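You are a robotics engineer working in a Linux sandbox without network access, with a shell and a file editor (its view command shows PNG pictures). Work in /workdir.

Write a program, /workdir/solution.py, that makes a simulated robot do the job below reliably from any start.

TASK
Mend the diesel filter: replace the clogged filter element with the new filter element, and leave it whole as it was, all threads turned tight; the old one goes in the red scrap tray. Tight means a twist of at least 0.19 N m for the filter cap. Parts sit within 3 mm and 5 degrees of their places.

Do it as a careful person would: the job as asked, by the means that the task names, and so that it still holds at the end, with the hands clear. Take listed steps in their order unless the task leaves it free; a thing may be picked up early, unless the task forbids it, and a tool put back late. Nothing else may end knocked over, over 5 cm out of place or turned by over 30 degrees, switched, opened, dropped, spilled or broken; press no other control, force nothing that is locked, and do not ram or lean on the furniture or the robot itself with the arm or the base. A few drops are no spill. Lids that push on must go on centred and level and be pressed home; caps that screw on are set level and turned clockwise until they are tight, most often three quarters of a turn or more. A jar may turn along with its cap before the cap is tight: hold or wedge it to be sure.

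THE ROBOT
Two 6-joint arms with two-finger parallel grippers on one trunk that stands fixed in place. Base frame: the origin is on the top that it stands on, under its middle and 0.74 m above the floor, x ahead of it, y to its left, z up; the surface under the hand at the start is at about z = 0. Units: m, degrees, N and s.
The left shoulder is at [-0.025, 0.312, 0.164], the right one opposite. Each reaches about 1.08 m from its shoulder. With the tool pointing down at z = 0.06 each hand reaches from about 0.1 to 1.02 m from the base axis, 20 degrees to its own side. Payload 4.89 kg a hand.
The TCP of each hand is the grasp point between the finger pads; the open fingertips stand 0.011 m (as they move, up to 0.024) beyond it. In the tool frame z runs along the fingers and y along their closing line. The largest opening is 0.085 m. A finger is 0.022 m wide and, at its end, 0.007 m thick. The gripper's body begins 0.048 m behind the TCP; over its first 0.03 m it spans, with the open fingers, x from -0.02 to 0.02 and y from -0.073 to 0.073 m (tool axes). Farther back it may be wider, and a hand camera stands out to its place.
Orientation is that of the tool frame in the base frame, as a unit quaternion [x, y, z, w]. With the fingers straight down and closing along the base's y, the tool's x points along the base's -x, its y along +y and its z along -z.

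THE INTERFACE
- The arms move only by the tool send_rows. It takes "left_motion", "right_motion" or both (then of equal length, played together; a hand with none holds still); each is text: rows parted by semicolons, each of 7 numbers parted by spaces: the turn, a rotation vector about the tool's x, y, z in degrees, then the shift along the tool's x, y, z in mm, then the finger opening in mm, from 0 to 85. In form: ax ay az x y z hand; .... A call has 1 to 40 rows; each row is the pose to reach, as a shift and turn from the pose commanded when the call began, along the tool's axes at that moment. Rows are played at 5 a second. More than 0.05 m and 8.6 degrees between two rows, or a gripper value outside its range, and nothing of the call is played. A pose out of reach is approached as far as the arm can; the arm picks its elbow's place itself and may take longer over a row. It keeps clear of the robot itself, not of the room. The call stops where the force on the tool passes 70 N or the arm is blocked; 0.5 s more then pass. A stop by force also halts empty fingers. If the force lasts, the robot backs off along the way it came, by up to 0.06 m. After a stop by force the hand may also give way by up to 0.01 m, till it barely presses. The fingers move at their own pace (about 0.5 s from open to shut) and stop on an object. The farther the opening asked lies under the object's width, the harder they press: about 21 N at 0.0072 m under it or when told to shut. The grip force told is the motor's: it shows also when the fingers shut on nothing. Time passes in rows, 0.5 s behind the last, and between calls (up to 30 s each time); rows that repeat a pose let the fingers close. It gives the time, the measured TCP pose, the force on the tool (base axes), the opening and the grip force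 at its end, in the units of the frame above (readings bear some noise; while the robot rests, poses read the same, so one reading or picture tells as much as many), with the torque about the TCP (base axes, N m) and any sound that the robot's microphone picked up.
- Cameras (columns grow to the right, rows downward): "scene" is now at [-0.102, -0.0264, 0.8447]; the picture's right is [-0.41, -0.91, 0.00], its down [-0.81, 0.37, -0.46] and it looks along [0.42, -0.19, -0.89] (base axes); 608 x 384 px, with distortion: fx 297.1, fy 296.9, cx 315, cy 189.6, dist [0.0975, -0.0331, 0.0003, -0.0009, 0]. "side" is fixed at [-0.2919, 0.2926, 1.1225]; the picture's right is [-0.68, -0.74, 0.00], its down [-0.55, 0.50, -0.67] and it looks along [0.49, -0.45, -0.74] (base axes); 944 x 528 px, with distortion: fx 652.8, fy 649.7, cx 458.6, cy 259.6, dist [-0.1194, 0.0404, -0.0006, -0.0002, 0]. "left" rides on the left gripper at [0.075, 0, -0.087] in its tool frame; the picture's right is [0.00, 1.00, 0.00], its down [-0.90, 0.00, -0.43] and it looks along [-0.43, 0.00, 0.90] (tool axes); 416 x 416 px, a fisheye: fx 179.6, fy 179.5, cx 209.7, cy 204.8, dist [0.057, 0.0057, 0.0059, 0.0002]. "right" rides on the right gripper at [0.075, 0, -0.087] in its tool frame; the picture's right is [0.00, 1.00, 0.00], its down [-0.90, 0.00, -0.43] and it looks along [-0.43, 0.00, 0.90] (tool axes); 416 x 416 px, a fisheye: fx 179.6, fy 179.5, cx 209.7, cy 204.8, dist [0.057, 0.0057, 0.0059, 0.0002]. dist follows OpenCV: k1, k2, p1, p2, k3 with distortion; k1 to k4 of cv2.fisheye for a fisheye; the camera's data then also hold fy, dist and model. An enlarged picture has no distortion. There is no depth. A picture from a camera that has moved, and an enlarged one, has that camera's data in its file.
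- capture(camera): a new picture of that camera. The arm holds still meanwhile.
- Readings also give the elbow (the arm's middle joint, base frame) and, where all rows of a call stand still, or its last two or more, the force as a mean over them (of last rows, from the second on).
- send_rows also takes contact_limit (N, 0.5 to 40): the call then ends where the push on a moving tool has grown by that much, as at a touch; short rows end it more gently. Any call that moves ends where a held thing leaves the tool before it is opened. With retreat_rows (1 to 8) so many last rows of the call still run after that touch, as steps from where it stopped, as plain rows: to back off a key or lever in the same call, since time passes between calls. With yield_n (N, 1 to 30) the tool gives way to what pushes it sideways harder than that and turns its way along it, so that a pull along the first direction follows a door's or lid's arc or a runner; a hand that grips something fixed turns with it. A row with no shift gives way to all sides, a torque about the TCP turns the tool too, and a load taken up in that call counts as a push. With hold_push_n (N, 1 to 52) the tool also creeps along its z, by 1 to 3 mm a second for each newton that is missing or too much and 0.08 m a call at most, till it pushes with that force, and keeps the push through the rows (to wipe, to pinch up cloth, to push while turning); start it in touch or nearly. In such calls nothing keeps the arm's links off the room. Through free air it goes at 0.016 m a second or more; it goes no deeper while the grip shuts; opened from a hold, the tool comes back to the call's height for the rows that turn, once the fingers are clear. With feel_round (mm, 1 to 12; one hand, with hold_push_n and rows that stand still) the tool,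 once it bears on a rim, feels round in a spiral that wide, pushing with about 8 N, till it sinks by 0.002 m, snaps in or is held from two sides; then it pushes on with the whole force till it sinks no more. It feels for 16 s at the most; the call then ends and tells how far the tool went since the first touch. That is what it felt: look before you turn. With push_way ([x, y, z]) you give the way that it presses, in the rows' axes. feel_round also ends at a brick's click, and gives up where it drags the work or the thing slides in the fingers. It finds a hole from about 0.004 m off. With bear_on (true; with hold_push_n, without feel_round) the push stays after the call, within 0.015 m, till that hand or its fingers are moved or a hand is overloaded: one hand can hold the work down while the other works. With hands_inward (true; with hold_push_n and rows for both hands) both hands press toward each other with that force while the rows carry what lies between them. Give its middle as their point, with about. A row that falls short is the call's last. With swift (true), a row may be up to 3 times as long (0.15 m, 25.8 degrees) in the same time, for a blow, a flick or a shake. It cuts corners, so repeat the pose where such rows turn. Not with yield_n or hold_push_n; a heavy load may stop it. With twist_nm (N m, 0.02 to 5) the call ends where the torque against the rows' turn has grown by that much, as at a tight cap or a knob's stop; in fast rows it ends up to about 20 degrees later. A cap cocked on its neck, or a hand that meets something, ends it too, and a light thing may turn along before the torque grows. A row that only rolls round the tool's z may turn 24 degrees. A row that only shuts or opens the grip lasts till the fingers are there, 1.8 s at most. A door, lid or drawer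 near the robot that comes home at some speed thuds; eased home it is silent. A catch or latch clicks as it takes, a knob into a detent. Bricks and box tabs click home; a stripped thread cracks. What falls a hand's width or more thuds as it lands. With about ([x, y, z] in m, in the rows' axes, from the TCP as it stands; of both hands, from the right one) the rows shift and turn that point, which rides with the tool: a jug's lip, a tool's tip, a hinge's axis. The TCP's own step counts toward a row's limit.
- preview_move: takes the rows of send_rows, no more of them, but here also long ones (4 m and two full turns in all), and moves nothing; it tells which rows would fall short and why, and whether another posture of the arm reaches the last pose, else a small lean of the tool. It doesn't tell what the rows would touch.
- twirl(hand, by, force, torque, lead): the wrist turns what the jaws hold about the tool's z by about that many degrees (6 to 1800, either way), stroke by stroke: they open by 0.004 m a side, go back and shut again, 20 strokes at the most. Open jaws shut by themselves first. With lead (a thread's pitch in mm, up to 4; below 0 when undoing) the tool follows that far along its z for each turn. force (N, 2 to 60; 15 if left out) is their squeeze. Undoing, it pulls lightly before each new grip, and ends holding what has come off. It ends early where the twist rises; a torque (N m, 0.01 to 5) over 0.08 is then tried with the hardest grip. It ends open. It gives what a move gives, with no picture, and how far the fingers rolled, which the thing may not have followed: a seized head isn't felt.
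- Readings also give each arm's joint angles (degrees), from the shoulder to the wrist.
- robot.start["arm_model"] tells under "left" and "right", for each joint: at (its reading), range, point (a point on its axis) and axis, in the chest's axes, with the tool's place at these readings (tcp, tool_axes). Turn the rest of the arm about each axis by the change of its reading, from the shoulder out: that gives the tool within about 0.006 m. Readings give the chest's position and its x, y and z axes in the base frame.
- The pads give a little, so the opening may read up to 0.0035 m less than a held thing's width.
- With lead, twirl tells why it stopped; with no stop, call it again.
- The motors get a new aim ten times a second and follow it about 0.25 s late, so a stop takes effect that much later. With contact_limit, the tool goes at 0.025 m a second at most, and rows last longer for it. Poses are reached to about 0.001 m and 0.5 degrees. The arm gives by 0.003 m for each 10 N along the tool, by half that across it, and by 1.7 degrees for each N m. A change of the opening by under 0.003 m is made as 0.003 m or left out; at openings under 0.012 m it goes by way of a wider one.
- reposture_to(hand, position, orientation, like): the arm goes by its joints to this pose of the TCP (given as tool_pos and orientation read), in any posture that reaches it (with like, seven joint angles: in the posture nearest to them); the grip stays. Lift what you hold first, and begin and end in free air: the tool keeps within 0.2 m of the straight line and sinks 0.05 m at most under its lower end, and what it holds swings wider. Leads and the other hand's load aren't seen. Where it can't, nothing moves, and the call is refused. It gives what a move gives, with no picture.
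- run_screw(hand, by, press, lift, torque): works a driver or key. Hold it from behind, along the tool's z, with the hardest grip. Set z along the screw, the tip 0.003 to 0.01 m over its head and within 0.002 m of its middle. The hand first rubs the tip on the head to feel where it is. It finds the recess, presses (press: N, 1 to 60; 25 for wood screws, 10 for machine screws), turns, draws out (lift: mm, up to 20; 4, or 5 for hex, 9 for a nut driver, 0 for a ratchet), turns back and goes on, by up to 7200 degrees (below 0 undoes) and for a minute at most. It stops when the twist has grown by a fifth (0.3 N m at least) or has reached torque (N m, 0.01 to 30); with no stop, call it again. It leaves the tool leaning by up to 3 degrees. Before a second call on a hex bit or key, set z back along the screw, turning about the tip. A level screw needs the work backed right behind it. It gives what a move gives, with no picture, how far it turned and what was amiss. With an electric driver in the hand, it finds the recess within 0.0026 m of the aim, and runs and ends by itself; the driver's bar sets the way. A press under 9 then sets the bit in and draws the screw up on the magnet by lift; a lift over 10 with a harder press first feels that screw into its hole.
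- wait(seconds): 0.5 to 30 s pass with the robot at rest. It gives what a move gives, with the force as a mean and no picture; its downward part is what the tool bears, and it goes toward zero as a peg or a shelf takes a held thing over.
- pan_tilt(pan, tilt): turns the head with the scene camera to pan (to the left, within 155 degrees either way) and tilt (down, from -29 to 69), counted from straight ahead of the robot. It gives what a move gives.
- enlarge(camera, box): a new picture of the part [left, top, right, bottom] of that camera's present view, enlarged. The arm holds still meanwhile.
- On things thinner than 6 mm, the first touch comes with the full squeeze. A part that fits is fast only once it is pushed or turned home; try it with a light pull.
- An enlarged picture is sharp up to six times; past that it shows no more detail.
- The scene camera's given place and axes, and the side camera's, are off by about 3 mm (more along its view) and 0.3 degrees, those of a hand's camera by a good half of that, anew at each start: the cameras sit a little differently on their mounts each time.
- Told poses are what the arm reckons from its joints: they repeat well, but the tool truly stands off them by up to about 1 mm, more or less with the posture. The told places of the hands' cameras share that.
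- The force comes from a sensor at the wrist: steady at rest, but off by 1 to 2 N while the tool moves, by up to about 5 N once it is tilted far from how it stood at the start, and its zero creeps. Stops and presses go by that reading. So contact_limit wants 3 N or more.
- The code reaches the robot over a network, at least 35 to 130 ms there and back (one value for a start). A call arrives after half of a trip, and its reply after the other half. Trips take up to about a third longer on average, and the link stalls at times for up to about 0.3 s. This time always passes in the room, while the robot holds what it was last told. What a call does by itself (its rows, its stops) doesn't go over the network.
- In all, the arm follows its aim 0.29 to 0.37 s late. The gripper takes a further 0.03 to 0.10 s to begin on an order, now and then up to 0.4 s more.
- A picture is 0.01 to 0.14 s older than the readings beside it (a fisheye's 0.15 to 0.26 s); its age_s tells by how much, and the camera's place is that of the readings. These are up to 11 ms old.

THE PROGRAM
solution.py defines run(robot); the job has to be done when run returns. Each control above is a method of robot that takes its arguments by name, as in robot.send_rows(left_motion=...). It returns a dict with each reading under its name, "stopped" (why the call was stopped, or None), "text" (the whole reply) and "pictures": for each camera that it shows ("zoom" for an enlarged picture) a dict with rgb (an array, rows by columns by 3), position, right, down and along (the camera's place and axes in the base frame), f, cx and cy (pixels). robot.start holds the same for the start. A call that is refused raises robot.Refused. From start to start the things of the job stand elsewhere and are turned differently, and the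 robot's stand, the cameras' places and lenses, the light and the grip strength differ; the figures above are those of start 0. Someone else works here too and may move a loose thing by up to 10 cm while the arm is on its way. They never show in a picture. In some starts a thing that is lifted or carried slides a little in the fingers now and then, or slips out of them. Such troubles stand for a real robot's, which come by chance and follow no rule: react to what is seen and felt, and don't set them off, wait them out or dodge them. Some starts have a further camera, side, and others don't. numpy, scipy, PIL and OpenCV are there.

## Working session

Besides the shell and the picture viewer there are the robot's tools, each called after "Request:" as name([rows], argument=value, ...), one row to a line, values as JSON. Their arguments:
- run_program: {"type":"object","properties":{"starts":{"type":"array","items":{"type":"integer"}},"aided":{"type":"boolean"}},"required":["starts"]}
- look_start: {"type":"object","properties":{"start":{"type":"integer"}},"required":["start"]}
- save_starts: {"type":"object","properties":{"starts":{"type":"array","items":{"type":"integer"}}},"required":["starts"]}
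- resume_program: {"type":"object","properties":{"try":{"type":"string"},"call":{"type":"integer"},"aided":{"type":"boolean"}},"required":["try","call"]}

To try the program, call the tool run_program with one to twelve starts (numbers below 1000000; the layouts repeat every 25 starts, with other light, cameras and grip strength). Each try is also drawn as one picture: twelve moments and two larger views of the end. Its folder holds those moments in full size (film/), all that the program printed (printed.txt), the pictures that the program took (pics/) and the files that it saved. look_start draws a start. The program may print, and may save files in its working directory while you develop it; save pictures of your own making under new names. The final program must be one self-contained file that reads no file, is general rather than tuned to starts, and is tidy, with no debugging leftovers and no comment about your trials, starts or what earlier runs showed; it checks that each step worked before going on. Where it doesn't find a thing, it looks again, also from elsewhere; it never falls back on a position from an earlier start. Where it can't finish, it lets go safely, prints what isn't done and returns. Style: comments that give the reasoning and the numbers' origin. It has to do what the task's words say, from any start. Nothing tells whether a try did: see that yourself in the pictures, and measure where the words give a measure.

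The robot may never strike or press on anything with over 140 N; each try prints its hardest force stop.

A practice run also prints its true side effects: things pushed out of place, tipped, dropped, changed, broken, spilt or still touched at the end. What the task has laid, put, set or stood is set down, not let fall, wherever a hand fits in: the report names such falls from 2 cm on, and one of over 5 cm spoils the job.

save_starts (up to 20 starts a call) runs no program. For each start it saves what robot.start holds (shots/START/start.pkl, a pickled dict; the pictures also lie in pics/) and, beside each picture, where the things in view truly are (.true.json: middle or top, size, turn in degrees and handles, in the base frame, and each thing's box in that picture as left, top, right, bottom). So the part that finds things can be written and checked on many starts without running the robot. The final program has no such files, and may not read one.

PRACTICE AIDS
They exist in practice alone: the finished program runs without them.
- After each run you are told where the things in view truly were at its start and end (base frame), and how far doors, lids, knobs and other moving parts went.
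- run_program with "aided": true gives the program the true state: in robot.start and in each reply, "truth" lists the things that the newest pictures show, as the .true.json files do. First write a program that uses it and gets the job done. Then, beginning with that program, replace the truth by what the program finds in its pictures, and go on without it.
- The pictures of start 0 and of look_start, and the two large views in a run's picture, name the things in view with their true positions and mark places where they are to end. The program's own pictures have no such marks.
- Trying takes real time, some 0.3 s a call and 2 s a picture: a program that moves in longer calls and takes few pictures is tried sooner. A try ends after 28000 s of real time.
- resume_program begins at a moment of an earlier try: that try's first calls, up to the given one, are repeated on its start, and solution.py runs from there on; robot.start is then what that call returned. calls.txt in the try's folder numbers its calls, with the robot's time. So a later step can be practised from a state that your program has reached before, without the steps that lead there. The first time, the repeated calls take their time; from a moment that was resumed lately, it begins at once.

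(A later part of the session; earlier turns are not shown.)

View /workdir/view/a.png

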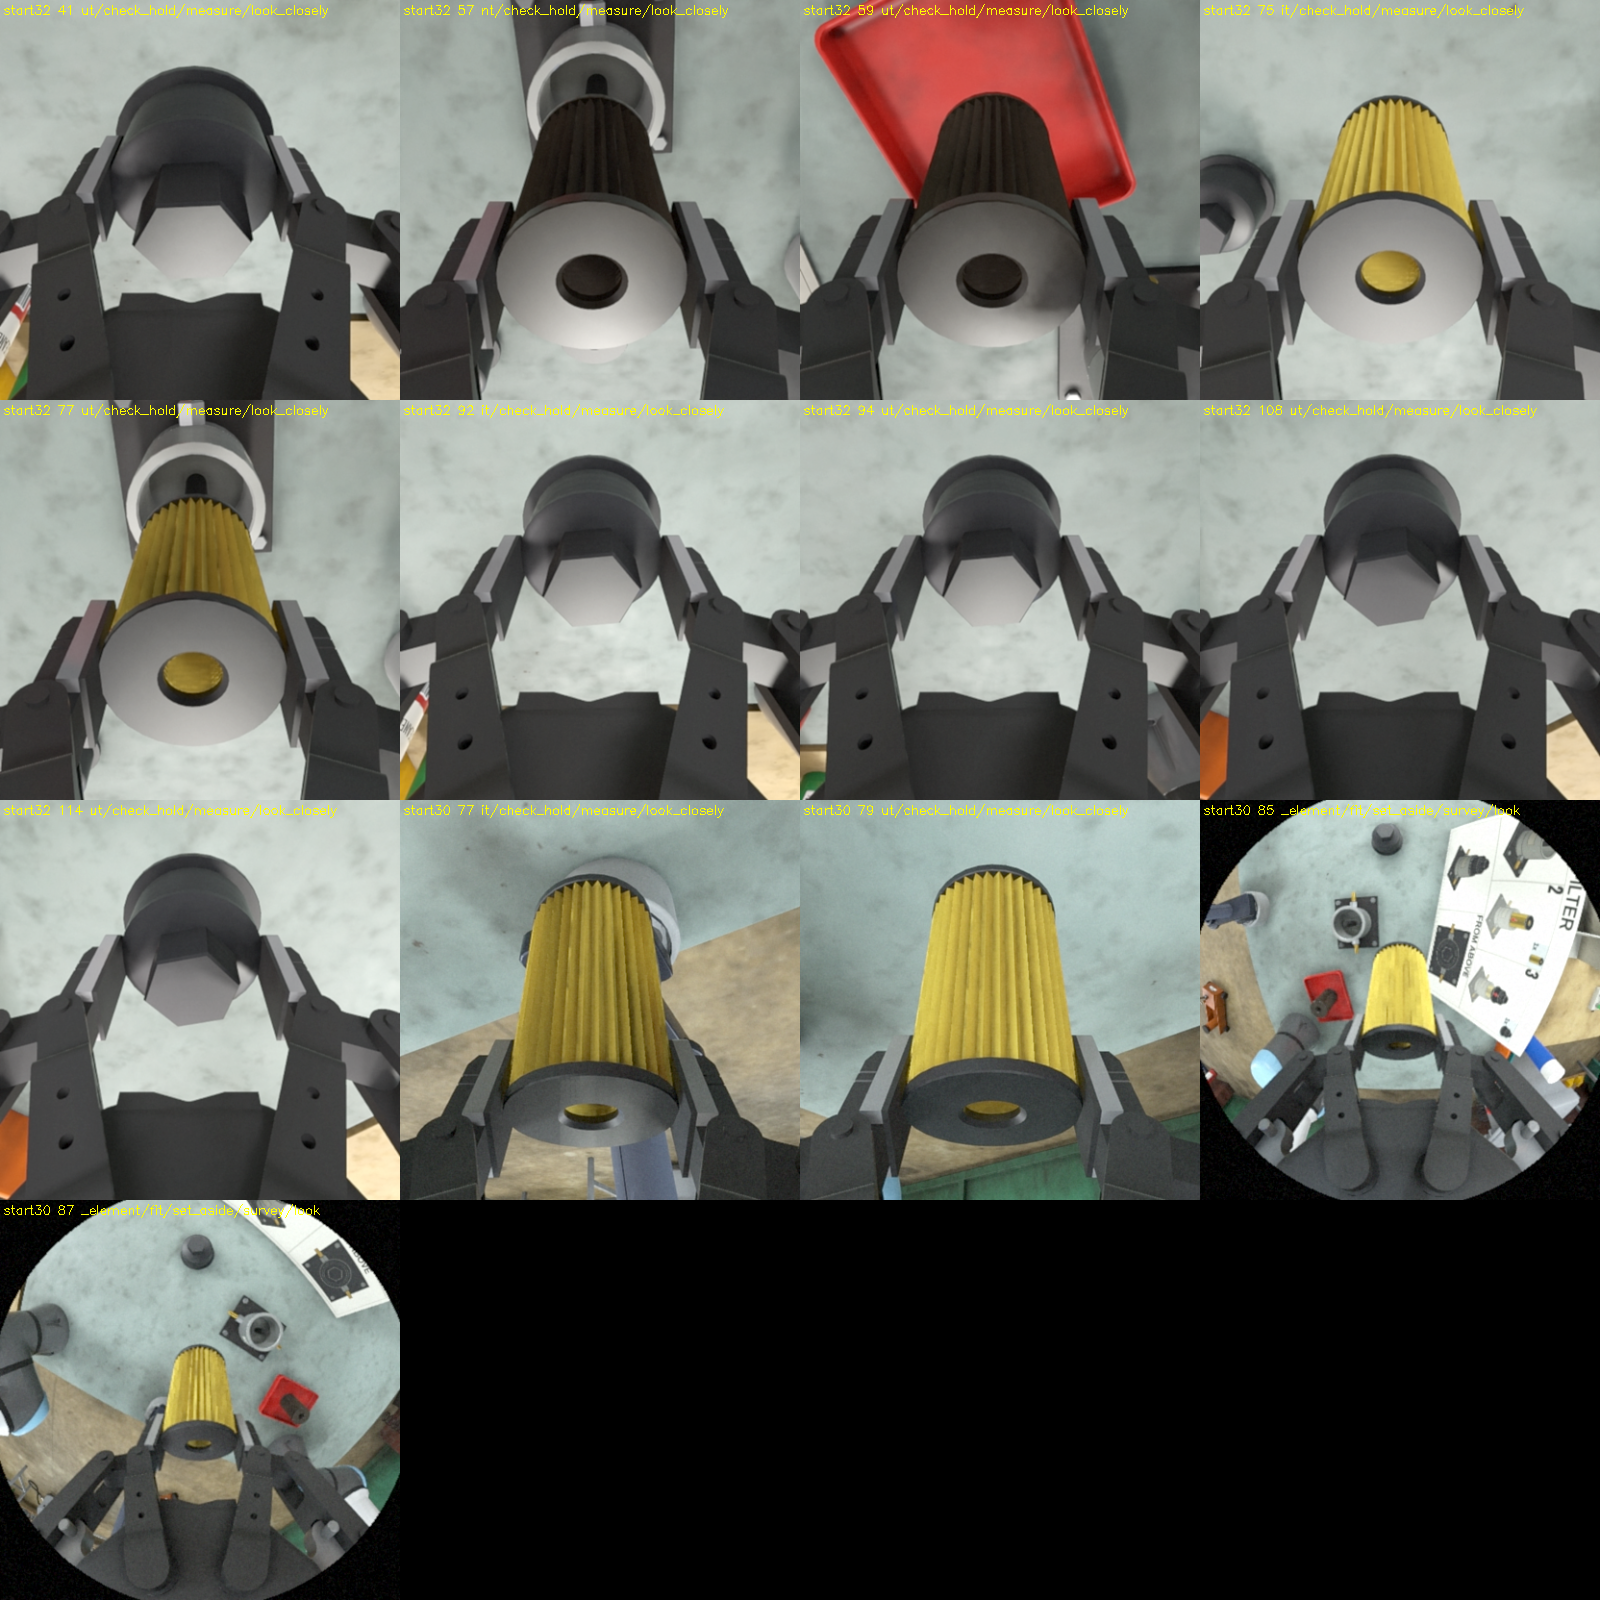

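```bash
cd /workdir && for s in 1 13 14 5; do echo "=== $s"; grep -E "EDGE|SEARCH|PRINT" runs/014_start$s/log.txt | cut -c1-200; done
```

```text
=== 1
      SEARCH find_everything/survey/find | scrap tray 0.79 [ 0.4244 -0.2954  0.0125] tilt 0.0 err [ 0.4 -4.4 -0.5] true tilt 0 2.3s
      SEARCH find_everything/survey/find | leaflet 0.80 [ 0.5955 -0.0068  0.1302] tilt 28.0  1.5s
      SEARCH find_everything/survey/find | filter housing 0.88 [ 0.3092 -0.0825  0.072 ] tilt 0.0  2.9s
      SEARCH find_everything/survey/find | new element 0.55 [0.2488 0.0718 0.0425] tilt 0.0 err [-0.2 -2.2 -0.5] true tilt 0 1.1s
      SEARCH find_everything/survey/find | new element 0.16 [ 0.1002 -0.4421  0.025 ] tilt 90.0 err [-148.8 -516.1  -18. ] true tilt 0 3.7s
      EDGE find_everything/measure | filter cap 0.76 [ 0.3102 -0.0807  0.1146] tilt 0.0 err [ 0.2 -0.7  3.6] true tilt 0 0.5s
      EDGE find_everything/measure | filter cap 0.81 [ 0.3087 -0.0788  0.1129] tilt 0.0 err [-1.3  1.2  1.9] true tilt 0 0.6s
      EDGE take_off_cap/locate/measure | filter cap 0.80 [ 0.3097 -0.0799  0.111 ] tilt 0.0 err [-0.3  0.1 -0. ] true tilt 0 0.6s
      EDGE take_off_cap/set_aside/put/check_hold/measure | filter cap 0.80 [ 0.1208 -0.1806  0.146 ] tilt 0.8 err [-0.2  0.4 -0. ] true tilt 1 1.4s
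      SEARCH take_off_cap/locate/find | filter cap 0.95 [ 0.1205 -0.1827  0.0335] tilt 0.0 err [ 0.5 -1.7 -0.5] true tilt 0 0.4s
      SEARCH take_off_cap/locate/find | filter cap 0.84 [ 0.1234 -0.1814  0.0322] tilt 100.0 err [ 3.4 -0.4 -1.8] true tilt 0 0.8s
      EDGE take_off_cap/locate/measure | filter cap 0.75 [ 0.1203 -0.1802  0.0335] tilt 0.0 err [ 0.3  0.8 -0.5] true tilt 0 0.3s
      EDGE scrap_old_element/locate/measure | clogged element 0.80 [ 0.3103 -0.0788  0.0702] tilt 0.0 err [ 0.3  1.2 -2.8] true tilt 0 0.3s
      SEARCH scrap_old_element/find | scrap tray 0.86 [ 0.4259 -0.2865  0.0125] tilt 0.0 err [ 1.9  4.5 -0.5] true tilt 0 0.9s
      EDGE scrap_old_element/check_hold/measure | clogged element 0.87 [ 0.3103 -0.0782  0.1739] tilt 0.5 err [ 0.3  1.8 -2.1] true tilt 0 0.5s
      EDGE scrap_old_element/put/check_hold/measure | clogged element 0.85 [ 0.4257 -0.2871  0.0966] tilt 0.8 err [-0.3  0.9 -1.4] true tilt 1 0.6s
      SEARCH scrap_old_element/locate/find | clogged element 0.83 [ 0.4268 -0.2864  0.0465] tilt 0.0 err [ 0.8  2.6 -0.5] true tilt 0 0.5s
      SEARCH scrap_old_element/locate/find | clogged element 0.72 [ 0.4307 -0.2679  0.029 ] tilt 90.0 err [  4.7  21.1 -18. ] true tilt 0 1.1s
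      EDGE scrap_old_element/locate/measure | clogged element 0.82 [ 0.4257 -0.2889  0.0465] tilt 0.0 err [-0.3  0.1 -0.5] true tilt 0 0.2s
      SEARCH scrap_old_element/find | scrap tray 0.89 [ 0.4244 -0.2939  0.0125] tilt 0.0 err [ 0.4 -2.9 -0.5] true tilt 0 0.9s
      SEARCH fit_new_element/locate/find | new element 0.76 [0.2496 0.0741 0.0425] tilt 0.0 err [ 0.6  0.1 -0.5] true tilt 0 0.4s
      SEARCH fit_new_element/locate/find | new element 0.15 [0.255  0.0279 0.025 ] tilt 90.0 err [  6.  -46.1 -18. ] true tilt 0 0.9s
      EDGE fit_new_element/locate/measure | new element 0.85 [0.2487 0.0742 0.0425] tilt 0.0 err [-0.3  0.2 -0.5] true tilt 0 0.2s
      EDGE fit_new_element/fit/check_hold/measure | new element 0.86 [0.2483 0.0753 0.1717] tilt 0.4 err [ 0.3  1.3 -1.3] true tilt 0 0.6s
      EDGE fit_new_element/fit/put/check_hold/measure | new element 0.84 [ 0.3099 -0.0795  0.1735] tilt 0.4 err [-0.1  1.5 -1.5] true tilt 0 0.6s
      EDGE fit_new_element/locate/measure | new element 0.84 [ 0.3102 -0.0799  0.0704] tilt 0.0 err [ 0.2  1.1 -2.6] true tilt 0 0.3s
      SEARCH screw_on_cap/locate/find | filter cap 0.96 [ 0.1205 -0.1835  0.0335] tilt 0.0 err [ 0.5 -2.5 -0.5] true tilt 0 0.3s
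      SEARCH screw_on_cap/locate/find | filter cap 0.84 [ 0.1234 -0.1822  0.0322] tilt 100.0 err [ 3.4 -1.2 -1.8] true tilt 0 0.7s
      EDGE screw_on_cap/locate/measure | filter cap 0.76 [ 0.1205 -0.1805  0.0335] tilt 0.0 err [ 0.5  0.5 -0.5] true tilt 0 0.3s
      SEARCH screw_on_cap/locate/find | filter cap 0.96 [ 0.1205 -0.1835  0.0335] tilt 0.0 err [ 0.5 -2.5 -0.5] true tilt 0 0.4s
      SEARCH screw_on_cap/locate/find | filter cap 0.84 [ 0.1234 -0.1814  0.0322] tilt 100.0 err [ 3.4 -0.4 -1.8] true tilt 0 0.8s
      EDGE screw_on_cap/locate/measure | filter cap 0.75 [ 0.1205 -0.1802  0.0335] tilt 0.0 err [ 0.5  0.8 -0.5] true tilt 0 0.3s
      SEARCH screw_on_cap/locate/find | filter cap 0.96 [ 0.1205 -0.1835  0.0335] tilt 0.0 err [ 0.5 -2.5 -0.5] true tilt 0 0.4s
      SEARCH screw_on_cap/locate/find | filter cap 0.84 [ 0.1234 -0.1814  0.0322] tilt 100.0 err [ 3.4 -0.4 -1.8] true tilt 0 0.8s
      EDGE screw_on_cap/locate/measure | filter cap 0.75 [ 0.1205 -0.1803  0.0335] tilt 0.0 err [ 0.5  0.7 -0.5] true tilt 0 0.3s
      SEARCH screw_on_cap/locate/find | filter cap 0.95 [ 0.1205 -0.1835  0.0335] tilt 0.0 err [ 0.5 -2.5 -0.5] true tilt 0 0.4s
      SEARCH screw_on_cap/locate/find | filter cap 0.83 [ 0.1234 -0.1814  0.0322] tilt 100.0 err [ 3.4 -0.4 -1.8] true tilt 0 0.8s
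      EDGE screw_on_cap/locate/measure | filter cap 0.75 [ 0.1204 -0.1803  0.0335] tilt 0.0 err [ 0.4  0.7 -0.5] true tilt 0 0.3s
      SEARCH screw_on_cap/locate/find | filter cap 0.95 [ 0.1205 -0.1843  0.0335] tilt 0.0 err [ 0.5 -3.3 -0.5] true tilt 0 0.4s
      SEARCH screw_on_cap/locate/find | filter cap 0.84 [ 0.1234 -0.1822  0.0322] tilt 100.0 err [ 3.4 -1.2 -1.8] true tilt 0 0.8s
      EDGE screw_on_cap/locate/measure | filter cap 0.75 [ 0.1202 -0.1804  0.0335] tilt 0.0 err [ 0.2  0.6 -0.5] true tilt 0 0.3s
      SEARCH screw_on_cap/locate/find | filter cap 0.96 [ 0.1205 -0.1835  0.0335] tilt 0.0 err [ 0.5 -2.5 -0.5] true tilt 0 0.4s
      SEARCH screw_on_cap/locate/find | filter cap 0.84 [ 0.1234 -0.1814  0.0322] tilt 100.0 err [ 3.4 -0.4 -1.8] true tilt 0 0.8s
      EDGE screw_on_cap/locate/measure | filter cap 0.75 [ 0.1201 -0.1804  0.0335] tilt 0.0 err [ 0.1  0.6 -0.5] true tilt 0 0.3s
      SEARCH screw_on_cap/locate/find | filter cap 0.96 [ 0.1205 -0.1835  0.0335] tilt 0.0 err [ 0.5 -2.5 -0.5] true tilt 0 0.4s
      SEARCH screw_on_cap/locate/find | filter cap 0.84 [ 0.1234 -0.1814  0.0322] tilt 100.0 err [ 3.4 -0.4 -1.8] true tilt 0 0.8s
      EDGE screw_on_cap/locate/measure | filter cap 0.75 [ 0.1204 -0.1804  0.0335] tilt 0.0 err [ 0.4  0.6 -0.5] true tilt 0 0.3s
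      SEARCH screw_on_cap/locate/find | filter cap 0.96 [ 0.1205 -0.1835  0.0335] tilt 0.0 err [ 0.5 -2.5 -0.5] true tilt 0 0.3s
      SEARCH screw_on_cap/locate/find | filter cap 0.84 [ 0.1242 -0.1814  0.0322] tilt 100.0 err [ 4.2 -0.4 -1.8] true tilt 0 0.9s
      EDGE screw_on_cap/locate/measure | filter cap 0.75 [ 0.1204 -0.1804  0.0335] tilt 0.0 err [ 0.4  0.6 -0.5] true tilt 0 0.3s
      SEARCH screw_on_cap/locate/find | filter cap 0.96 [ 0.1205 -0.1835  0.0335] tilt 0.0 err [ 0.5 -2.5 -0.5] true tilt 0 0.4s
      SEARCH screw_on_cap/locate/find | filter cap 0.84 [ 0.1226 -0.1814  0.0322] tilt 100.0 err [ 2.6 -0.4 -1.8] true tilt 0 0.7s
      EDGE screw_on_cap/locate/measure | filter cap 0.76 [ 0.1202 -0.1806  0.0335] tilt 0.0 err [ 0.2  0.4 -0.5] true tilt 0 0.3s
      EDGE screw_on_cap/fit/check_hold/measure | filter cap 0.80 [ 0.1198 -0.1796  0.1635] tilt 0.1 err [-0.2  0.4 -0.5] true tilt 0 1.3s
      EDGE screw_on_cap/fit/put/check_hold/measure | filter cap 0.73 [ 0.3097 -0.0805  0.1654] tilt 0.1 err [-0.3  0.5 -0.6] true tilt 0 1.4s
      EDGE screw_on_cap/locate/measure | filter cap 0.78 [ 0.3101 -0.0799  0.1186] tilt 0.0 err [0.1 0.1 0.6] true tilt 0 0.5s
      EDGE screw_on_cap/locate/measure | filter cap 0.77 [ 0.3094 -0.0797  0.111 ] tilt 0.0 err [-0.6  0.3 -0. ] true tilt 0 0.6s
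PRINT The cap is home, tightened with 1.20 N m.
PRINT The filter is mended.
=== 13
      SEARCH find_everything/survey/find | scrap tray 0.80 [ 0.3963 -0.3205  0.0125] tilt 0.0 err [ -3.7 -10.5  -0.5] true tilt 0 2.1s
      SEARCH find_everything/survey/find | leaflet 0.68 [ 0.6116 -0.1764  0.1302] tilt 28.0  1.6s
      SEARCH find_everything/survey/find | filter housing 0.83 [ 0.306  -0.0873  0.072 ] tilt 0.0  2.4s
      SEARCH find_everything/survey/find | new element 0.64 [ 0.121  -0.1008  0.0425] tilt 0.0 err [-4.  -7.8 -0.5] true tilt 0 1.1s
      SEARCH find_everything/survey/find | new element 0.27 [0.0069 0.3784 0.025 ] tilt 90.0 err [-118.1  471.4  -18. ] true tilt 0 3.8s
      EDGE find_everything/measure | filter cap 0.78 [ 0.3078 -0.0841  0.1163] tilt 0.0 err [-2.2 -4.1  5.3] true tilt 0 0.6s
      EDGE find_everything/measure | filter cap 0.83 [ 0.3125 -0.0771  0.1148] tilt 0.0 err [2.5 2.9 3.8] true tilt 0 0.6s
      EDGE take_off_cap/locate/measure | filter cap 0.82 [ 0.31   -0.0806  0.11  ] tilt 0.0 err [-0.  -0.6 -1. ] true tilt 0 0.6s
      EDGE take_off_cap/set_aside/put/check_hold/measure | filter cap 0.80 [0.3907 0.1203 0.1487] tilt 0.7 err [ 0.7 -0.7 -1.3] true tilt 1 1.1s
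      SEARCH take_off_cap/locate/find | filter cap 0.91 [0.3922 0.1166 0.0335] tilt 0.0 err [ 2.2 -3.4 -0.5] true tilt 0 0.4s
      SEARCH take_off_cap/locate/find | filter cap 0.81 [0.3917 0.1179 0.0322] tilt 100.0 err [ 1.7 -2.1 -1.8] true tilt 0 1.0s
      EDGE take_off_cap/locate/measure | filter cap 0.80 [0.3914 0.1201 0.0335] tilt 0.0 err [ 1.4  0.1 -0.5] true tilt 0 0.3s
      SEARCH take_off_cap/locate/find | filter cap 0.88 [0.3914 0.1157 0.0335] tilt 0.0 err [ 1.4 -4.3 -0.5] true tilt 0 0.4s
      SEARCH take_off_cap/locate/find | filter cap 0.80 [0.3909 0.1171 0.0322] tilt 100.0 err [ 0.9 -2.9 -1.8] true tilt 0 1.1s
      EDGE take_off_cap/locate/measure | filter cap 0.80 [0.3914 0.1201 0.0335] tilt 0.0 err [ 1.4  0.1 -0.5] true tilt 0 0.3s
      SEARCH take_off_cap/locate/find | filter cap 0.91 [0.3914 0.1166 0.0335] tilt 0.0 err [ 1.4 -3.4 -0.5] true tilt 0 0.3s
      SEARCH take_off_cap/locate/find | filter cap 0.82 [0.3909 0.1187 0.0322] tilt 100.0 err [ 0.9 -1.3 -1.8] true tilt 0 0.9s
      EDGE take_off_cap/locate/measure | filter cap 0.80 [0.391  0.1198 0.0335] tilt 0.0 err [ 1.  -0.2 -0.5] true tilt 0 0.3s
      SEARCH take_off_cap/locate/find | filter cap 0.91 [0.3914 0.1157 0.0335] tilt 0.0 err [ 1.4 -4.3 -0.5] true tilt 0 0.3s
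      SEARCH take_off_cap/locate/find | filter cap 0.82 [0.3976 0.1138 0.0322] tilt 100.0 err [ 7.6 -6.2 -1.8] true tilt 0 0.9s
      EDGE take_off_cap/locate/measure | filter cap 0.80 [0.3912 0.1201 0.0335] tilt 0.0 err [ 1.2  0.1 -0.5] true tilt 0 0.3s
      SEARCH take_off_cap/locate/find | filter cap 0.91 [0.3922 0.1166 0.0335] tilt 0.0 err [ 2.2 -3.4 -0.5] true tilt 0 0.4s
      SEARCH take_off_cap/locate/find | filter cap 0.82 [0.3917 0.1179 0.0322] tilt 100.0 err [ 1.7 -2.1 -1.8] true tilt 0 0.9s
      EDGE take_off_cap/locate/measure | filter cap 0.80 [0.3914 0.1202 0.0335] tilt 0.0 err [ 1.4  0.2 -0.5] true tilt 0 0.3s
      SEARCH take_off_cap/locate/find | filter cap 0.91 [0.3914 0.1166 0.0335] tilt 0.0 err [ 1.4 -3.4 -0.5] true tilt 0 0.4s
      SEARCH take_off_cap/locate/find | filter cap 0.82 [0.3909 0.1195 0.0322] tilt 100.0 err [ 0.9 -0.5 -1.8] true tilt 0 1.0s
      EDGE take_off_cap/locate/measure | filter cap 0.80 [0.3913 0.1203 0.0335] tilt 0.0 err [ 1.3  0.3 -0.5] true tilt 0 0.3s
      SEARCH take_off_cap/locate/find | filter cap 0.91 [0.3914 0.1166 0.0335] tilt 0.0 err [ 1.4 -3.4 -0.5] true tilt 0 0.4s
      SEARCH take_off_cap/locate/find | filter cap 0.82 [0.3914 0.1179 0.0322] tilt 100.0 err [ 1.4 -2.1 -1.8] true tilt 0 1.1s
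      EDGE take_off_cap/locate/measure | filter cap 0.80 [0.3913 0.1201 0.0335] tilt 0.0 err [ 1.3  0.1 -0.5] true tilt 0 0.3s
      SEARCH take_off_cap/locate/find | filter cap 0.92 [0.3914 0.1166 0.0335] tilt 0.0 err [ 1.4 -3.4 -0.5] true tilt 0 0.3s
      SEARCH take_off_cap/locate/find | filter cap 0.82 [0.3917 0.1171 0.0322] tilt 100.0 err [ 1.7 -2.9 -1.8] true tilt 0 1.0s
      EDGE take_off_cap/locate/measure | filter cap 0.80 [0.3913 0.1201 0.0335] tilt 0.0 err [ 1.3  0.1 -0.5] true tilt 0 0.3s
      SEARCH take_off_cap/locate/find | filter cap 0.92 [0.3914 0.1166 0.0335] tilt 0.0 err [ 1.4 -3.4 -0.5] true tilt 0 0.4s
      SEARCH take_off_cap/locate/find | filter cap 0.83 [0.3917 0.1179 0.0322] tilt 100.0 err [ 1.7 -2.1 -1.8] true tilt 0 1.1s
      EDGE take_off_cap/locate/measure | filter cap 0.80 [0.3914 0.1201 0.0335] tilt 0.0 err [ 1.4  0.1 -0.5] true tilt 0 0.3s
      SEARCH take_off_cap/locate/find | filter cap 0.91 [0.3922 0.1174 0.0335] tilt 0.0 err [ 2.2 -2.6 -0.5] true tilt 0 0.4s
      SEARCH take_off_cap/locate/find | filter cap 0.83 [0.3917 0.1179 0.0322] tilt 100.0 err [ 1.7 -2.1 -1.8] true tilt 0 1.1s
      EDGE take_off_cap/locate/measure | filter cap 0.80 [0.3913 0.1201 0.0335] tilt 0.0 err [ 1.3  0.1 -0.5] true tilt 0 0.3s
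      EDGE scrap_old_element/locate/measure | clogged element 0.85 [ 0.3106 -0.0793  0.0705] tilt 0.0 err [ 0.6  0.7 -2.5] true tilt 0 0.3s
      SEARCH scrap_old_element/find | scrap tray 0.88 [ 0.4007 -0.3072  0.0125] tilt 0.0 err [ 0.7  2.8 -0.5] true tilt 0 0.9s
      EDGE scrap_old_element/check_hold/measure | clogged element 0.90 [ 0.3103 -0.0787  0.173 ] tilt 0.2 err [ 0.3  1.3 -2. ] true tilt 0 0.5s
      EDGE scrap_old_element/put/check_hold/measure | clogged element 0.92 [ 0.4005 -0.3084  0.0982] tilt 0.5 err [ 0.5  0.6 -1.8] true tilt 0 0.6s
      SEARCH scrap_old_element/locate/find | clogged element 0.73 [ 0.4022 -0.3057  0.0465] tilt 0.0 err [ 1.2  2.3 -0.5] true tilt 0 0.4s
      SEARCH scrap_old_element/locate/find | clogged element 0.58 [ 0.4045 -0.288   0.029 ] tilt 90.0 err [  3.5  20.  -18. ] true tilt 0 1.1s
      EDGE scrap_old_element/locate/measure | clogged element 0.87 [ 0.4016 -0.308   0.0465] tilt 0.0 err [ 0.6  0.  -0.5] true tilt 0 0.2s
      SEARCH scrap_old_element/find | scrap tray 0.84 [ 0.4007 -0.3131  0.0125] tilt 0.0 err [ 0.7 -3.1 -0.5] true tilt 0 1.0s
      SEARCH fit_new_element/locate/find | new element 0.37 [ 0.1264 -0.0954  0.0425] tilt 0.0 err [ 1.4 -2.4 -0.5] true tilt 0 0.3s
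      SEARCH fit_new_element/locate/find | new element 0.37 [ 0.0077 -0.0337  0.025 ] tilt 90.0 err [-117.3   59.3  -18. ] true tilt 0 0.8s
      SEARCH fit_new_element/locate/survey/find | new element 0.67 [ 0.1256 -0.0931  0.0425] tilt 0.0 err [ 0.6 -0.1 -0.5] true tilt 0 1.0s
      SEARCH fit_new_element/locate/survey/find | new element 0.14 [0.0462 0.3646 0.025 ] tilt 90.0 err [-78.8 457.6 -18. ] true tilt 0 3.5s
      SEARCH fit_new_element/locate/find | new element 0.77 [ 0.1256 -0.0938  0.0425] tilt 0.0 err [ 0.6 -0.8 -0.5] true tilt 0 0.4s
      SEARCH fit_new_element/locate/find | new element 0.16 [ 0.1464 -0.1015  0.025 ] tilt 90.0 err [ 21.4  -8.5 -18. ] true tilt 0 0.8s
      EDGE fit_new_element/locate/measure | new element 0.84 [ 0.1257 -0.0941  0.0425] tilt 0.0 err [ 0.7 -1.1 -0.5] true tilt 0 0.2s
      EDGE fit_new_element/fit/check_hold/measure | new element 0.80 [ 0.1249 -0.0947  0.1722] tilt 0.4 err [-1.1 -1.7 -0.8] true tilt 0 0.7s
      EDGE fit_new_element/fit/set_aside/put/check_hold/measure | new element 0.78 [ 0.1208 -0.2103  0.1576] tilt 1.0 err [-0.2 -1.3 -0.4] true tilt 1 0.6s
      SEARCH fit_new_element/locate/find | new element 0.77 [ 0.1202 -0.2094  0.0425] tilt 0.0 err [ 0.2 -0.4 -0.5] true tilt 0 0.3s
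      SEARCH fit_new_element/locate/find | new element 0.13 [ 0.1464 -0.1924  0.025 ] tilt 90.0 err [ 26.4  16.6 -18. ] true tilt 0 0.7s
      EDGE fit_new_element/locate/measure | new element 0.84 [ 0.1201 -0.2096  0.0425] tilt 0.0 err [ 0.1 -0.6 -0.5] true tilt 0 0.2s
      EDGE fit_new_element/fit/check_hold/measure | new element 0.85 [ 0.1188 -0.2099  0.1718] tilt 0.8 err [-0.2 -0.9 -1.2] true tilt 0 0.5s
      EDGE fit_new_element/fit/put/check_hold/measure | new element 0.84 [ 0.3093 -0.0806  0.1723] tilt 0.2 err [-0.7 -1.6 -1.7] true tilt 0 0.5s
      EDGE fit_new_element/locate/measure | new element 0.85 [ 0.3101 -0.0811  0.0704] tilt 0.0 err [-0.9 -1.1 -2.6] true tilt 0 0.2s
      SEARCH screw_on_cap/locate/find | filter cap 0.91 [0.3922 0.1198 0.0335] tilt 0.0 err [ 2.2 -0.2 -0.5] true tilt 0 0.3s
      SEARCH screw_on_cap/locate/find | filter cap 0.80 [0.4024 0.1284 0.0322] tilt 100.0 err [12.4  8.4 -1.8] true tilt 0 0.7s
      EDGE screw_on_cap/locate/measure | filter cap 0.84 [0.3909 0.1196 0.0335] tilt 0.0 err [ 0.9 -0.4 -0.5] true tilt 0 0.3s
      EDGE screw_on_cap/fit/check_hold/measure | filter cap 0.86 [0.3903 0.1191 0.1632] tilt 0.7 err [ 0.3  0.1 -0.8] true tilt 0 1.3s
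      EDGE screw_on_cap/fit/put/check_hold/measure | filter cap 0.85 [ 0.3089 -0.0811  0.1621] tilt 0.4 err [-0.1 -1.1 -0.9] true tilt 0 1.0s
      EDGE screw_on_cap/locate/measure | filter cap 0.85 [ 0.3104 -0.0808  0.1183] tilt 0.0 err [ 0.4 -0.8  0.3] true tilt 0 0.5s
      EDGE screw_on_cap/locate/measure | filter cap 0.83 [ 0.3103 -0.0809  0.1107] tilt 0.0 err [ 0.3 -0.9 -0.3] true tilt 0 0.5s
PRINT The cap is home, tightened with 0.70 N m.
PRINT The filter is mended.
=== 14
      SEARCH find_everything/survey/find | scrap tray 0.75 [ 0.1656 -0.2717  0.0125] tilt 0.0 err [-2.4 -1.7 -0.5] true tilt 0 2.1s
      SEARCH find_everything/survey/find | leaflet 0.63 [ 0.5071 -0.2689  0.1302] tilt 28.0  1.6s
      SEARCH find_everything/survey/find | filter housing 0.85 [ 0.3092 -0.1835  0.072 ] tilt 0.0  2.5s
      SEARCH find_everything/survey/find | new element 0.56 [ 0.2974 -0.0106  0.0425] tilt 0.0 err [-0.6 -1.6 -0.5] true tilt 0 1.1s
      SEARCH find_everything/survey/find | new element 0.35 [ 0.0871 -0.3758  0.025 ] tilt 90.0 err [-210.9 -366.8  -18. ] true tilt 0 4.4s
      EDGE find_everything/measure | filter cap 0.78 [ 0.3095 -0.1804  0.1129] tilt 0.0 err [-0.5 -0.4  1.9] true tilt 0 0.6s
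      EDGE find_everything/measure | filter cap 0.81 [ 0.3094 -0.1788  0.1108] tilt 0.0 err [-0.6  1.2 -0.2] true tilt 0 0.6s
      EDGE take_off_cap/locate/measure | filter cap 0.81 [ 0.3095 -0.1801  0.1094] tilt 0.0 err [-0.5 -0.1 -1.6] true tilt 0 0.6s
      EDGE take_off_cap/set_aside/put/check_hold/measure | filter cap 0.77 [0.4496 0.0895 0.1492] tilt 1.0 err [-0.4 -0.5 -0.8] true tilt 1 1.3s
      SEARCH take_off_cap/locate/find | filter cap 0.94 [0.4505 0.0882 0.0335] tilt 0.0 err [ 0.5 -2.8 -0.5] true tilt 0 0.4s
      SEARCH take_off_cap/locate/find | filter cap 0.84 [0.4497 0.0904 0.0322] tilt 100.0 err [-0.3 -0.6 -1.8] true tilt 0 0.9s
      EDGE take_off_cap/locate/measure | filter cap 0.81 [0.4502 0.0911 0.0335] tilt 0.0 err [ 0.2  0.1 -0.5] true tilt 0 0.3s
      EDGE scrap_old_element/locate/measure | clogged element 0.87 [ 0.3105 -0.179   0.0707] tilt 0.0 err [ 0.5  1.  -2.3] true tilt 0 0.3s
      SEARCH scrap_old_element/find | scrap tray 0.85 [ 0.1715 -0.2702  0.0125] tilt 0.0 err [ 3.5 -0.2 -0.5] true tilt 0 1.1s
      EDGE scrap_old_element/check_hold/measure | clogged element 0.88 [ 0.31   -0.1776  0.1733] tilt 0.5 err [-1.   1.4 -1.7] true tilt 0 0.6s
      EDGE scrap_old_element/put/check_hold/measure | clogged element 0.89 [ 0.1918 -0.2613  0.0969] tilt 0.8 err [-0.2  1.7 -2.1] true tilt 1 0.6s
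      SEARCH scrap_old_element/locate/find | clogged element 0.83 [ 0.1918 -0.261   0.0465] tilt 0.0 err [ 0.8  1.  -0.5] true tilt 0 0.4s
      SEARCH scrap_old_element/locate/find | clogged element 0.67 [ 0.1911 -0.2402  0.029 ] tilt 90.0 err [  0.1  21.8 -18. ] true tilt 0 1.2s
      EDGE scrap_old_element/locate/measure | clogged element 0.84 [ 0.1911 -0.2621  0.0465] tilt 0.0 err [ 0.1 -0.1 -0.5] true tilt 0 0.2s
      SEARCH scrap_old_element/find | scrap tray 0.76 [ 0.1671 -0.2747  0.0125] tilt 0.0 err [-0.9 -4.7 -0.5] true tilt 0 1.1s
      SEARCH fit_new_element/locate/find | new element 0.72 [ 0.2989 -0.0098  0.0425] tilt 0.0 err [ 0.9 -0.8 -0.5] true tilt 0 0.4s
      SEARCH fit_new_element/locate/find | new element 0.14 [ 0.2935 -0.0453  0.025 ] tilt 90.0 err [ -4.5 -36.3 -18. ] true tilt 0 0.9s
      EDGE fit_new_element/locate/measure | new element 0.86 [ 0.2979 -0.0095  0.0425] tilt 0.0 err [-0.1 -0.5 -0.5] true tilt 0 0.2s
      EDGE fit_new_element/fit/check_hold/measure | new element 0.86 [ 0.2977 -0.0084  0.1716] tilt 0.2 err [-0.3  1.6 -1.4] true tilt 0 0.5s
      EDGE fit_new_element/fit/put/check_hold/measure | new element 0.83 [ 0.3096 -0.1796  0.1726] tilt 0.7 err [-0.4  1.4 -2.4] true tilt 1 0.6s
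      EDGE fit_new_element/fit/set_aside/put/check_hold/measure | new element 0.86 [0.209  0.0286 0.1584] tilt 0.3 err [-0.   0.6 -1.6] true tilt 0 0.5s
      SEARCH fit_new_element/locate/find | new element 0.72 [0.2119 0.0287 0.0425] tilt 0.0 err [ 0.9 -0.3 -0.5] true tilt 0 0.4s
      SEARCH fit_new_element/locate/find | new element 0.14 [ 0.2034 -0.006   0.025 ] tilt 90.0 err [ -7.6 -35.  -18. ] true tilt 0 0.8s
      EDGE fit_new_element/locate/measure | new element 0.86 [0.2106 0.0295 0.0425] tilt 0.0 err [-0.4  0.5 -0.5] true tilt 0 0.2s
      EDGE fit_new_element/fit/check_hold/measure | new element 0.87 [0.2099 0.0306 0.1707] tilt 0.2 err [-0.1  0.6 -2.3] true tilt 0 0.6s
      EDGE fit_new_element/fit/put/check_hold/measure | new element 0.81 [ 0.3089 -0.1794  0.1737] tilt 0.5 err [-0.1  1.6 -2.3] true tilt 0 0.7s
      EDGE fit_new_element/locate/measure | new element 0.88 [ 0.3104 -0.1794  0.0701] tilt 0.0 err [ 0.4  1.6 -2.9] true tilt 0 0.3s
      SEARCH screw_on_cap/locate/find | filter cap 0.94 [0.4505 0.0882 0.0335] tilt 0.0 err [ 0.5 -2.8 -0.5] true tilt 0 0.4s
      SEARCH screw_on_cap/locate/find | filter cap 0.84 [0.4513 0.0912 0.0322] tilt 100.0 err [ 1.3  0.2 -1.8] true tilt 0 0.9s
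      EDGE screw_on_cap/locate/measure | filter cap 0.81 [0.4499 0.0907 0.0335] tilt 0.0 err [-0.1 -0.3 -0.5] true tilt 0 0.3s
      EDGE screw_on_cap/fit/check_hold/measure | filter cap 0.81 [0.4494 0.0904 0.1514] tilt 1.9 err [-0.6  0.4 -0.6] true tilt 2 1.2s
      EDGE screw_on_cap/fit/put/check_hold/measure | filter cap 0.76 [ 0.31   -0.1797  0.1635] tilt 0.7 err [-0.   0.3 -0.5] true tilt 1 1.2s
      EDGE screw_on_cap/locate/measure | filter cap 0.81 [ 0.3102 -0.1796  0.1182] tilt 0.0 err [0.2 0.4 0.2] true tilt 0 0.5s
      EDGE screw_on_cap/locate/measure | filter cap 0.80 [ 0.3099 -0.1798  0.1108] tilt 0.0 err [-0.1  0.2 -0.2] true tilt 0 0.6s
PRINT The cap is home, tightened with 0.59 N m.
PRINT The filter is mended.
=== 5
      SEARCH find_everything/survey/find | scrap tray 0.80 [ 0.21   -0.2865  0.0125] tilt 0.0 err [ 1.  -2.5 -0.5] true tilt 0 2.0s
      SEARCH find_everything/survey/find | leaflet 0.71 [ 0.5794 -0.0599  0.1302] tilt 28.0  1.6s
      SEARCH find_everything/survey/find | filter housing 0.91 [ 0.3108 -0.0825  0.072 ] tilt 0.0  2.7s
      SEARCH find_everything/survey/find | new element 0.65 [ 0.0909 -0.036   0.0425] tilt 0.0 err [ 1.9 -3.  -0.5] true tilt 0 1.1s
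      SEARCH find_everything/survey/find | new element 0.34 [ 0.0154 -0.0052  0.025 ] tilt 90.0 err [-73.6  27.8 -18. ] true tilt 0 3.6s
      EDGE find_everything/measure | filter cap 0.75 [ 0.3131 -0.081   0.1096] tilt 0.0 err [ 3.1 -1.  -1.4] true tilt 0 0.6s
      EDGE find_everything/measure | filter cap 0.81 [ 0.3077 -0.0798  0.1081] tilt 0.0 err [-2.3  0.2 -2.9] true tilt 0 0.6s
      EDGE take_off_cap/locate/measure | filter cap 0.80 [ 0.3108 -0.0803  0.1102] tilt 0.0 err [ 0.8 -0.3 -0.8] true tilt 0 0.5s
      EDGE take_off_cap/set_aside/put/check_hold/measure | filter cap 0.78 [0.39   0.1199 0.1481] tilt 0.2 err [ 0.  -0.1 -0.9] true tilt 0 1.3s
      SEARCH take_off_cap/locate/find | filter cap 0.97 [0.3931 0.119  0.0335] tilt 0.0 err [ 3.1 -1.  -0.5] true tilt 0 0.4s
      SEARCH take_off_cap/locate/find | filter cap 0.85 [0.3909 0.1211 0.0322] tilt 100.0 err [ 0.9  1.1 -1.8] true tilt 0 1.0s
      EDGE take_off_cap/locate/measure | filter cap 0.80 [0.3915 0.1201 0.0335] tilt 0.0 err [ 1.5  0.1 -0.5] true tilt 0 0.3s
      EDGE scrap_old_element/locate/measure | clogged element 0.86 [ 0.311  -0.0788  0.07  ] tilt 0.0 err [ 1.   1.2 -3. ] true tilt 0 0.3s
      SEARCH scrap_old_element/find | scrap tray 0.88 [ 0.2115 -0.2791  0.0125] tilt 0.0 err [ 2.5  4.9 -0.5] true tilt 0 0.8s
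      EDGE scrap_old_element/check_hold/measure | clogged element 0.89 [ 0.3114 -0.0778  0.1735] tilt 0.1 err [ 0.4  1.2 -2.5] true tilt 0 0.5s
      EDGE scrap_old_element/put/check_hold/measure | clogged element 0.91 [ 0.211  -0.2808  0.0988] tilt 0.5 err [ 1.   0.2 -1.2] true tilt 0 0.5s
      SEARCH scrap_old_element/locate/find | clogged element 0.83 [ 0.2126 -0.278   0.0465] tilt 0.0 err [ 2.6  2.  -0.5] true tilt 0 0.4s
      SEARCH scrap_old_element/locate/find | clogged element 0.68 [ 0.215  -0.2587  0.029 ] tilt 90.0 err [  5.   21.3 -18. ] true tilt 0 1.1s
      EDGE scrap_old_element/locate/measure | clogged element 0.84 [ 0.2113 -0.2797  0.0465] tilt 0.0 err [ 1.3  0.3 -0.5] true tilt 0 0.2s
      SEARCH scrap_old_element/find | scrap tray 0.82 [ 0.2115 -0.2865  0.0125] tilt 0.0 err [ 2.5 -2.5 -0.5] true tilt 0 1.0s
      SEARCH fit_new_element/locate/find | new element 0.87 [ 0.0894 -0.0322  0.0425] tilt 0.0 err [ 0.4  0.8 -0.5] true tilt 0 0.4s
      SEARCH fit_new_element/locate/find | new element 0.25 [ 0.0293 -0.0021  0.025 ] tilt 90.0 err [-59.7  30.9 -18. ] true tilt 0 1.0s
      EDGE fit_new_element/locate/measure | new element 0.78 [ 0.0899 -0.0328  0.0425] tilt 0.0 err [ 0.9  0.2 -0.5] true tilt 0 0.2s
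      EDGE fit_new_element/fit/check_hold/measure | new element 0.78 [ 0.0886 -0.0317  0.1719] tilt 0.6 err [-1.4  1.3 -1.1] true tilt 0 0.7s
      EDGE fit_new_element/fit/set_aside/put/check_hold/measure | new element 0.80 [ 0.4222 -0.3886  0.158 ] tilt 0.2 err [-0.8 -1.6 -1. ] true tilt 0 0.7s
      SEARCH fit_new_element/locate/find | new element 0.79 [ 0.4191 -0.3874  0.0425] tilt 0.0 err [-0.9  1.6 -0.5] true tilt 0 0.3s
      SEARCH fit_new_element/locate/find | new element 0.14 [ 0.4461 -0.3535  0.025 ] tilt 90.0 err [ 26.1  35.5 -18. ] true tilt 0 0.9s
      EDGE fit_new_element/locate/measure | new element 0.82 [ 0.42   -0.3886  0.0425] tilt 0.0 err [ 0.   0.4 -0.5] true tilt 0 0.2s
      EDGE fit_new_element/fit/check_hold/measure | new element 0.84 [ 0.4196 -0.3892  0.1082] tilt 0.7 err [-0.4 -1.2 -1.8] true tilt 0 0.6s
      EDGE fit_new_element/fit/put/check_hold/measure | new element 0.82 [ 0.3095 -0.0808  0.174 ] tilt 0.2 err [-0.5 -0.8 -2. ] true tilt 1 0.7s
      EDGE fit_new_element/locate/measure | new element 0.83 [ 0.3101 -0.0813  0.0699] tilt 0.0 err [-0.9 -1.3 -3.1] true tilt 0 0.3s
      SEARCH screw_on_cap/locate/find | filter cap 0.95 [0.33   0.1942 0.0335] tilt 0.0 err [ 1.   0.2 -0.5] true tilt 0 0.3s
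      SEARCH screw_on_cap/locate/find | filter cap 0.87 [0.3278 0.1942 0.0322] tilt 100.0 err [-1.2  0.2 -1.8] true tilt 0 0.9s
      SEARCH screw_on_cap/locate/find | filter cap 0.96 [0.3308 0.1958 0.0335] tilt 0.0 err [ 1.8  1.8 -0.5] true tilt 0 0.3s
      SEARCH screw_on_cap/locate/find | filter cap 0.84 [0.3402 0.2052 0.0322] tilt 100.0 err [11.2 11.2 -1.8] true tilt 0 0.8s
      EDGE screw_on_cap/locate/measure | filter cap 0.79 [0.3299 0.1938 0.0335] tilt 0.0 err [ 0.9 -0.2 -0.5] true tilt 0 0.3s
      EDGE screw_on_cap/fit/check_hold/measure | filter cap 0.87 [0.3301 0.1929 0.1642] tilt 0.9 err [ 1.1 -0.1 -0.8] true tilt 0 1.3s
      EDGE screw_on_cap/fit/put/check_hold/measure | filter cap 0.83 [ 0.3108 -0.0802  0.1643] tilt 0.3 err [ 0.8 -0.2 -0.7] true tilt 1 1.3s
      EDGE screw_on_cap/locate/measure | filter cap 0.80 [ 0.311  -0.0803  0.1187] tilt 0.0 err [ 1.  -0.3  0.7] true tilt 0 0.5s
      EDGE screw_on_cap/locate/measure | filter cap 0.81 [ 0.3103 -0.0799  0.112 ] tilt 0.0 err [0.3 0.1 1. ] true tilt 0 0.5s
PRINT The cap is home, tightened with 0.58 N m.
PRINT The filter is mended.
```

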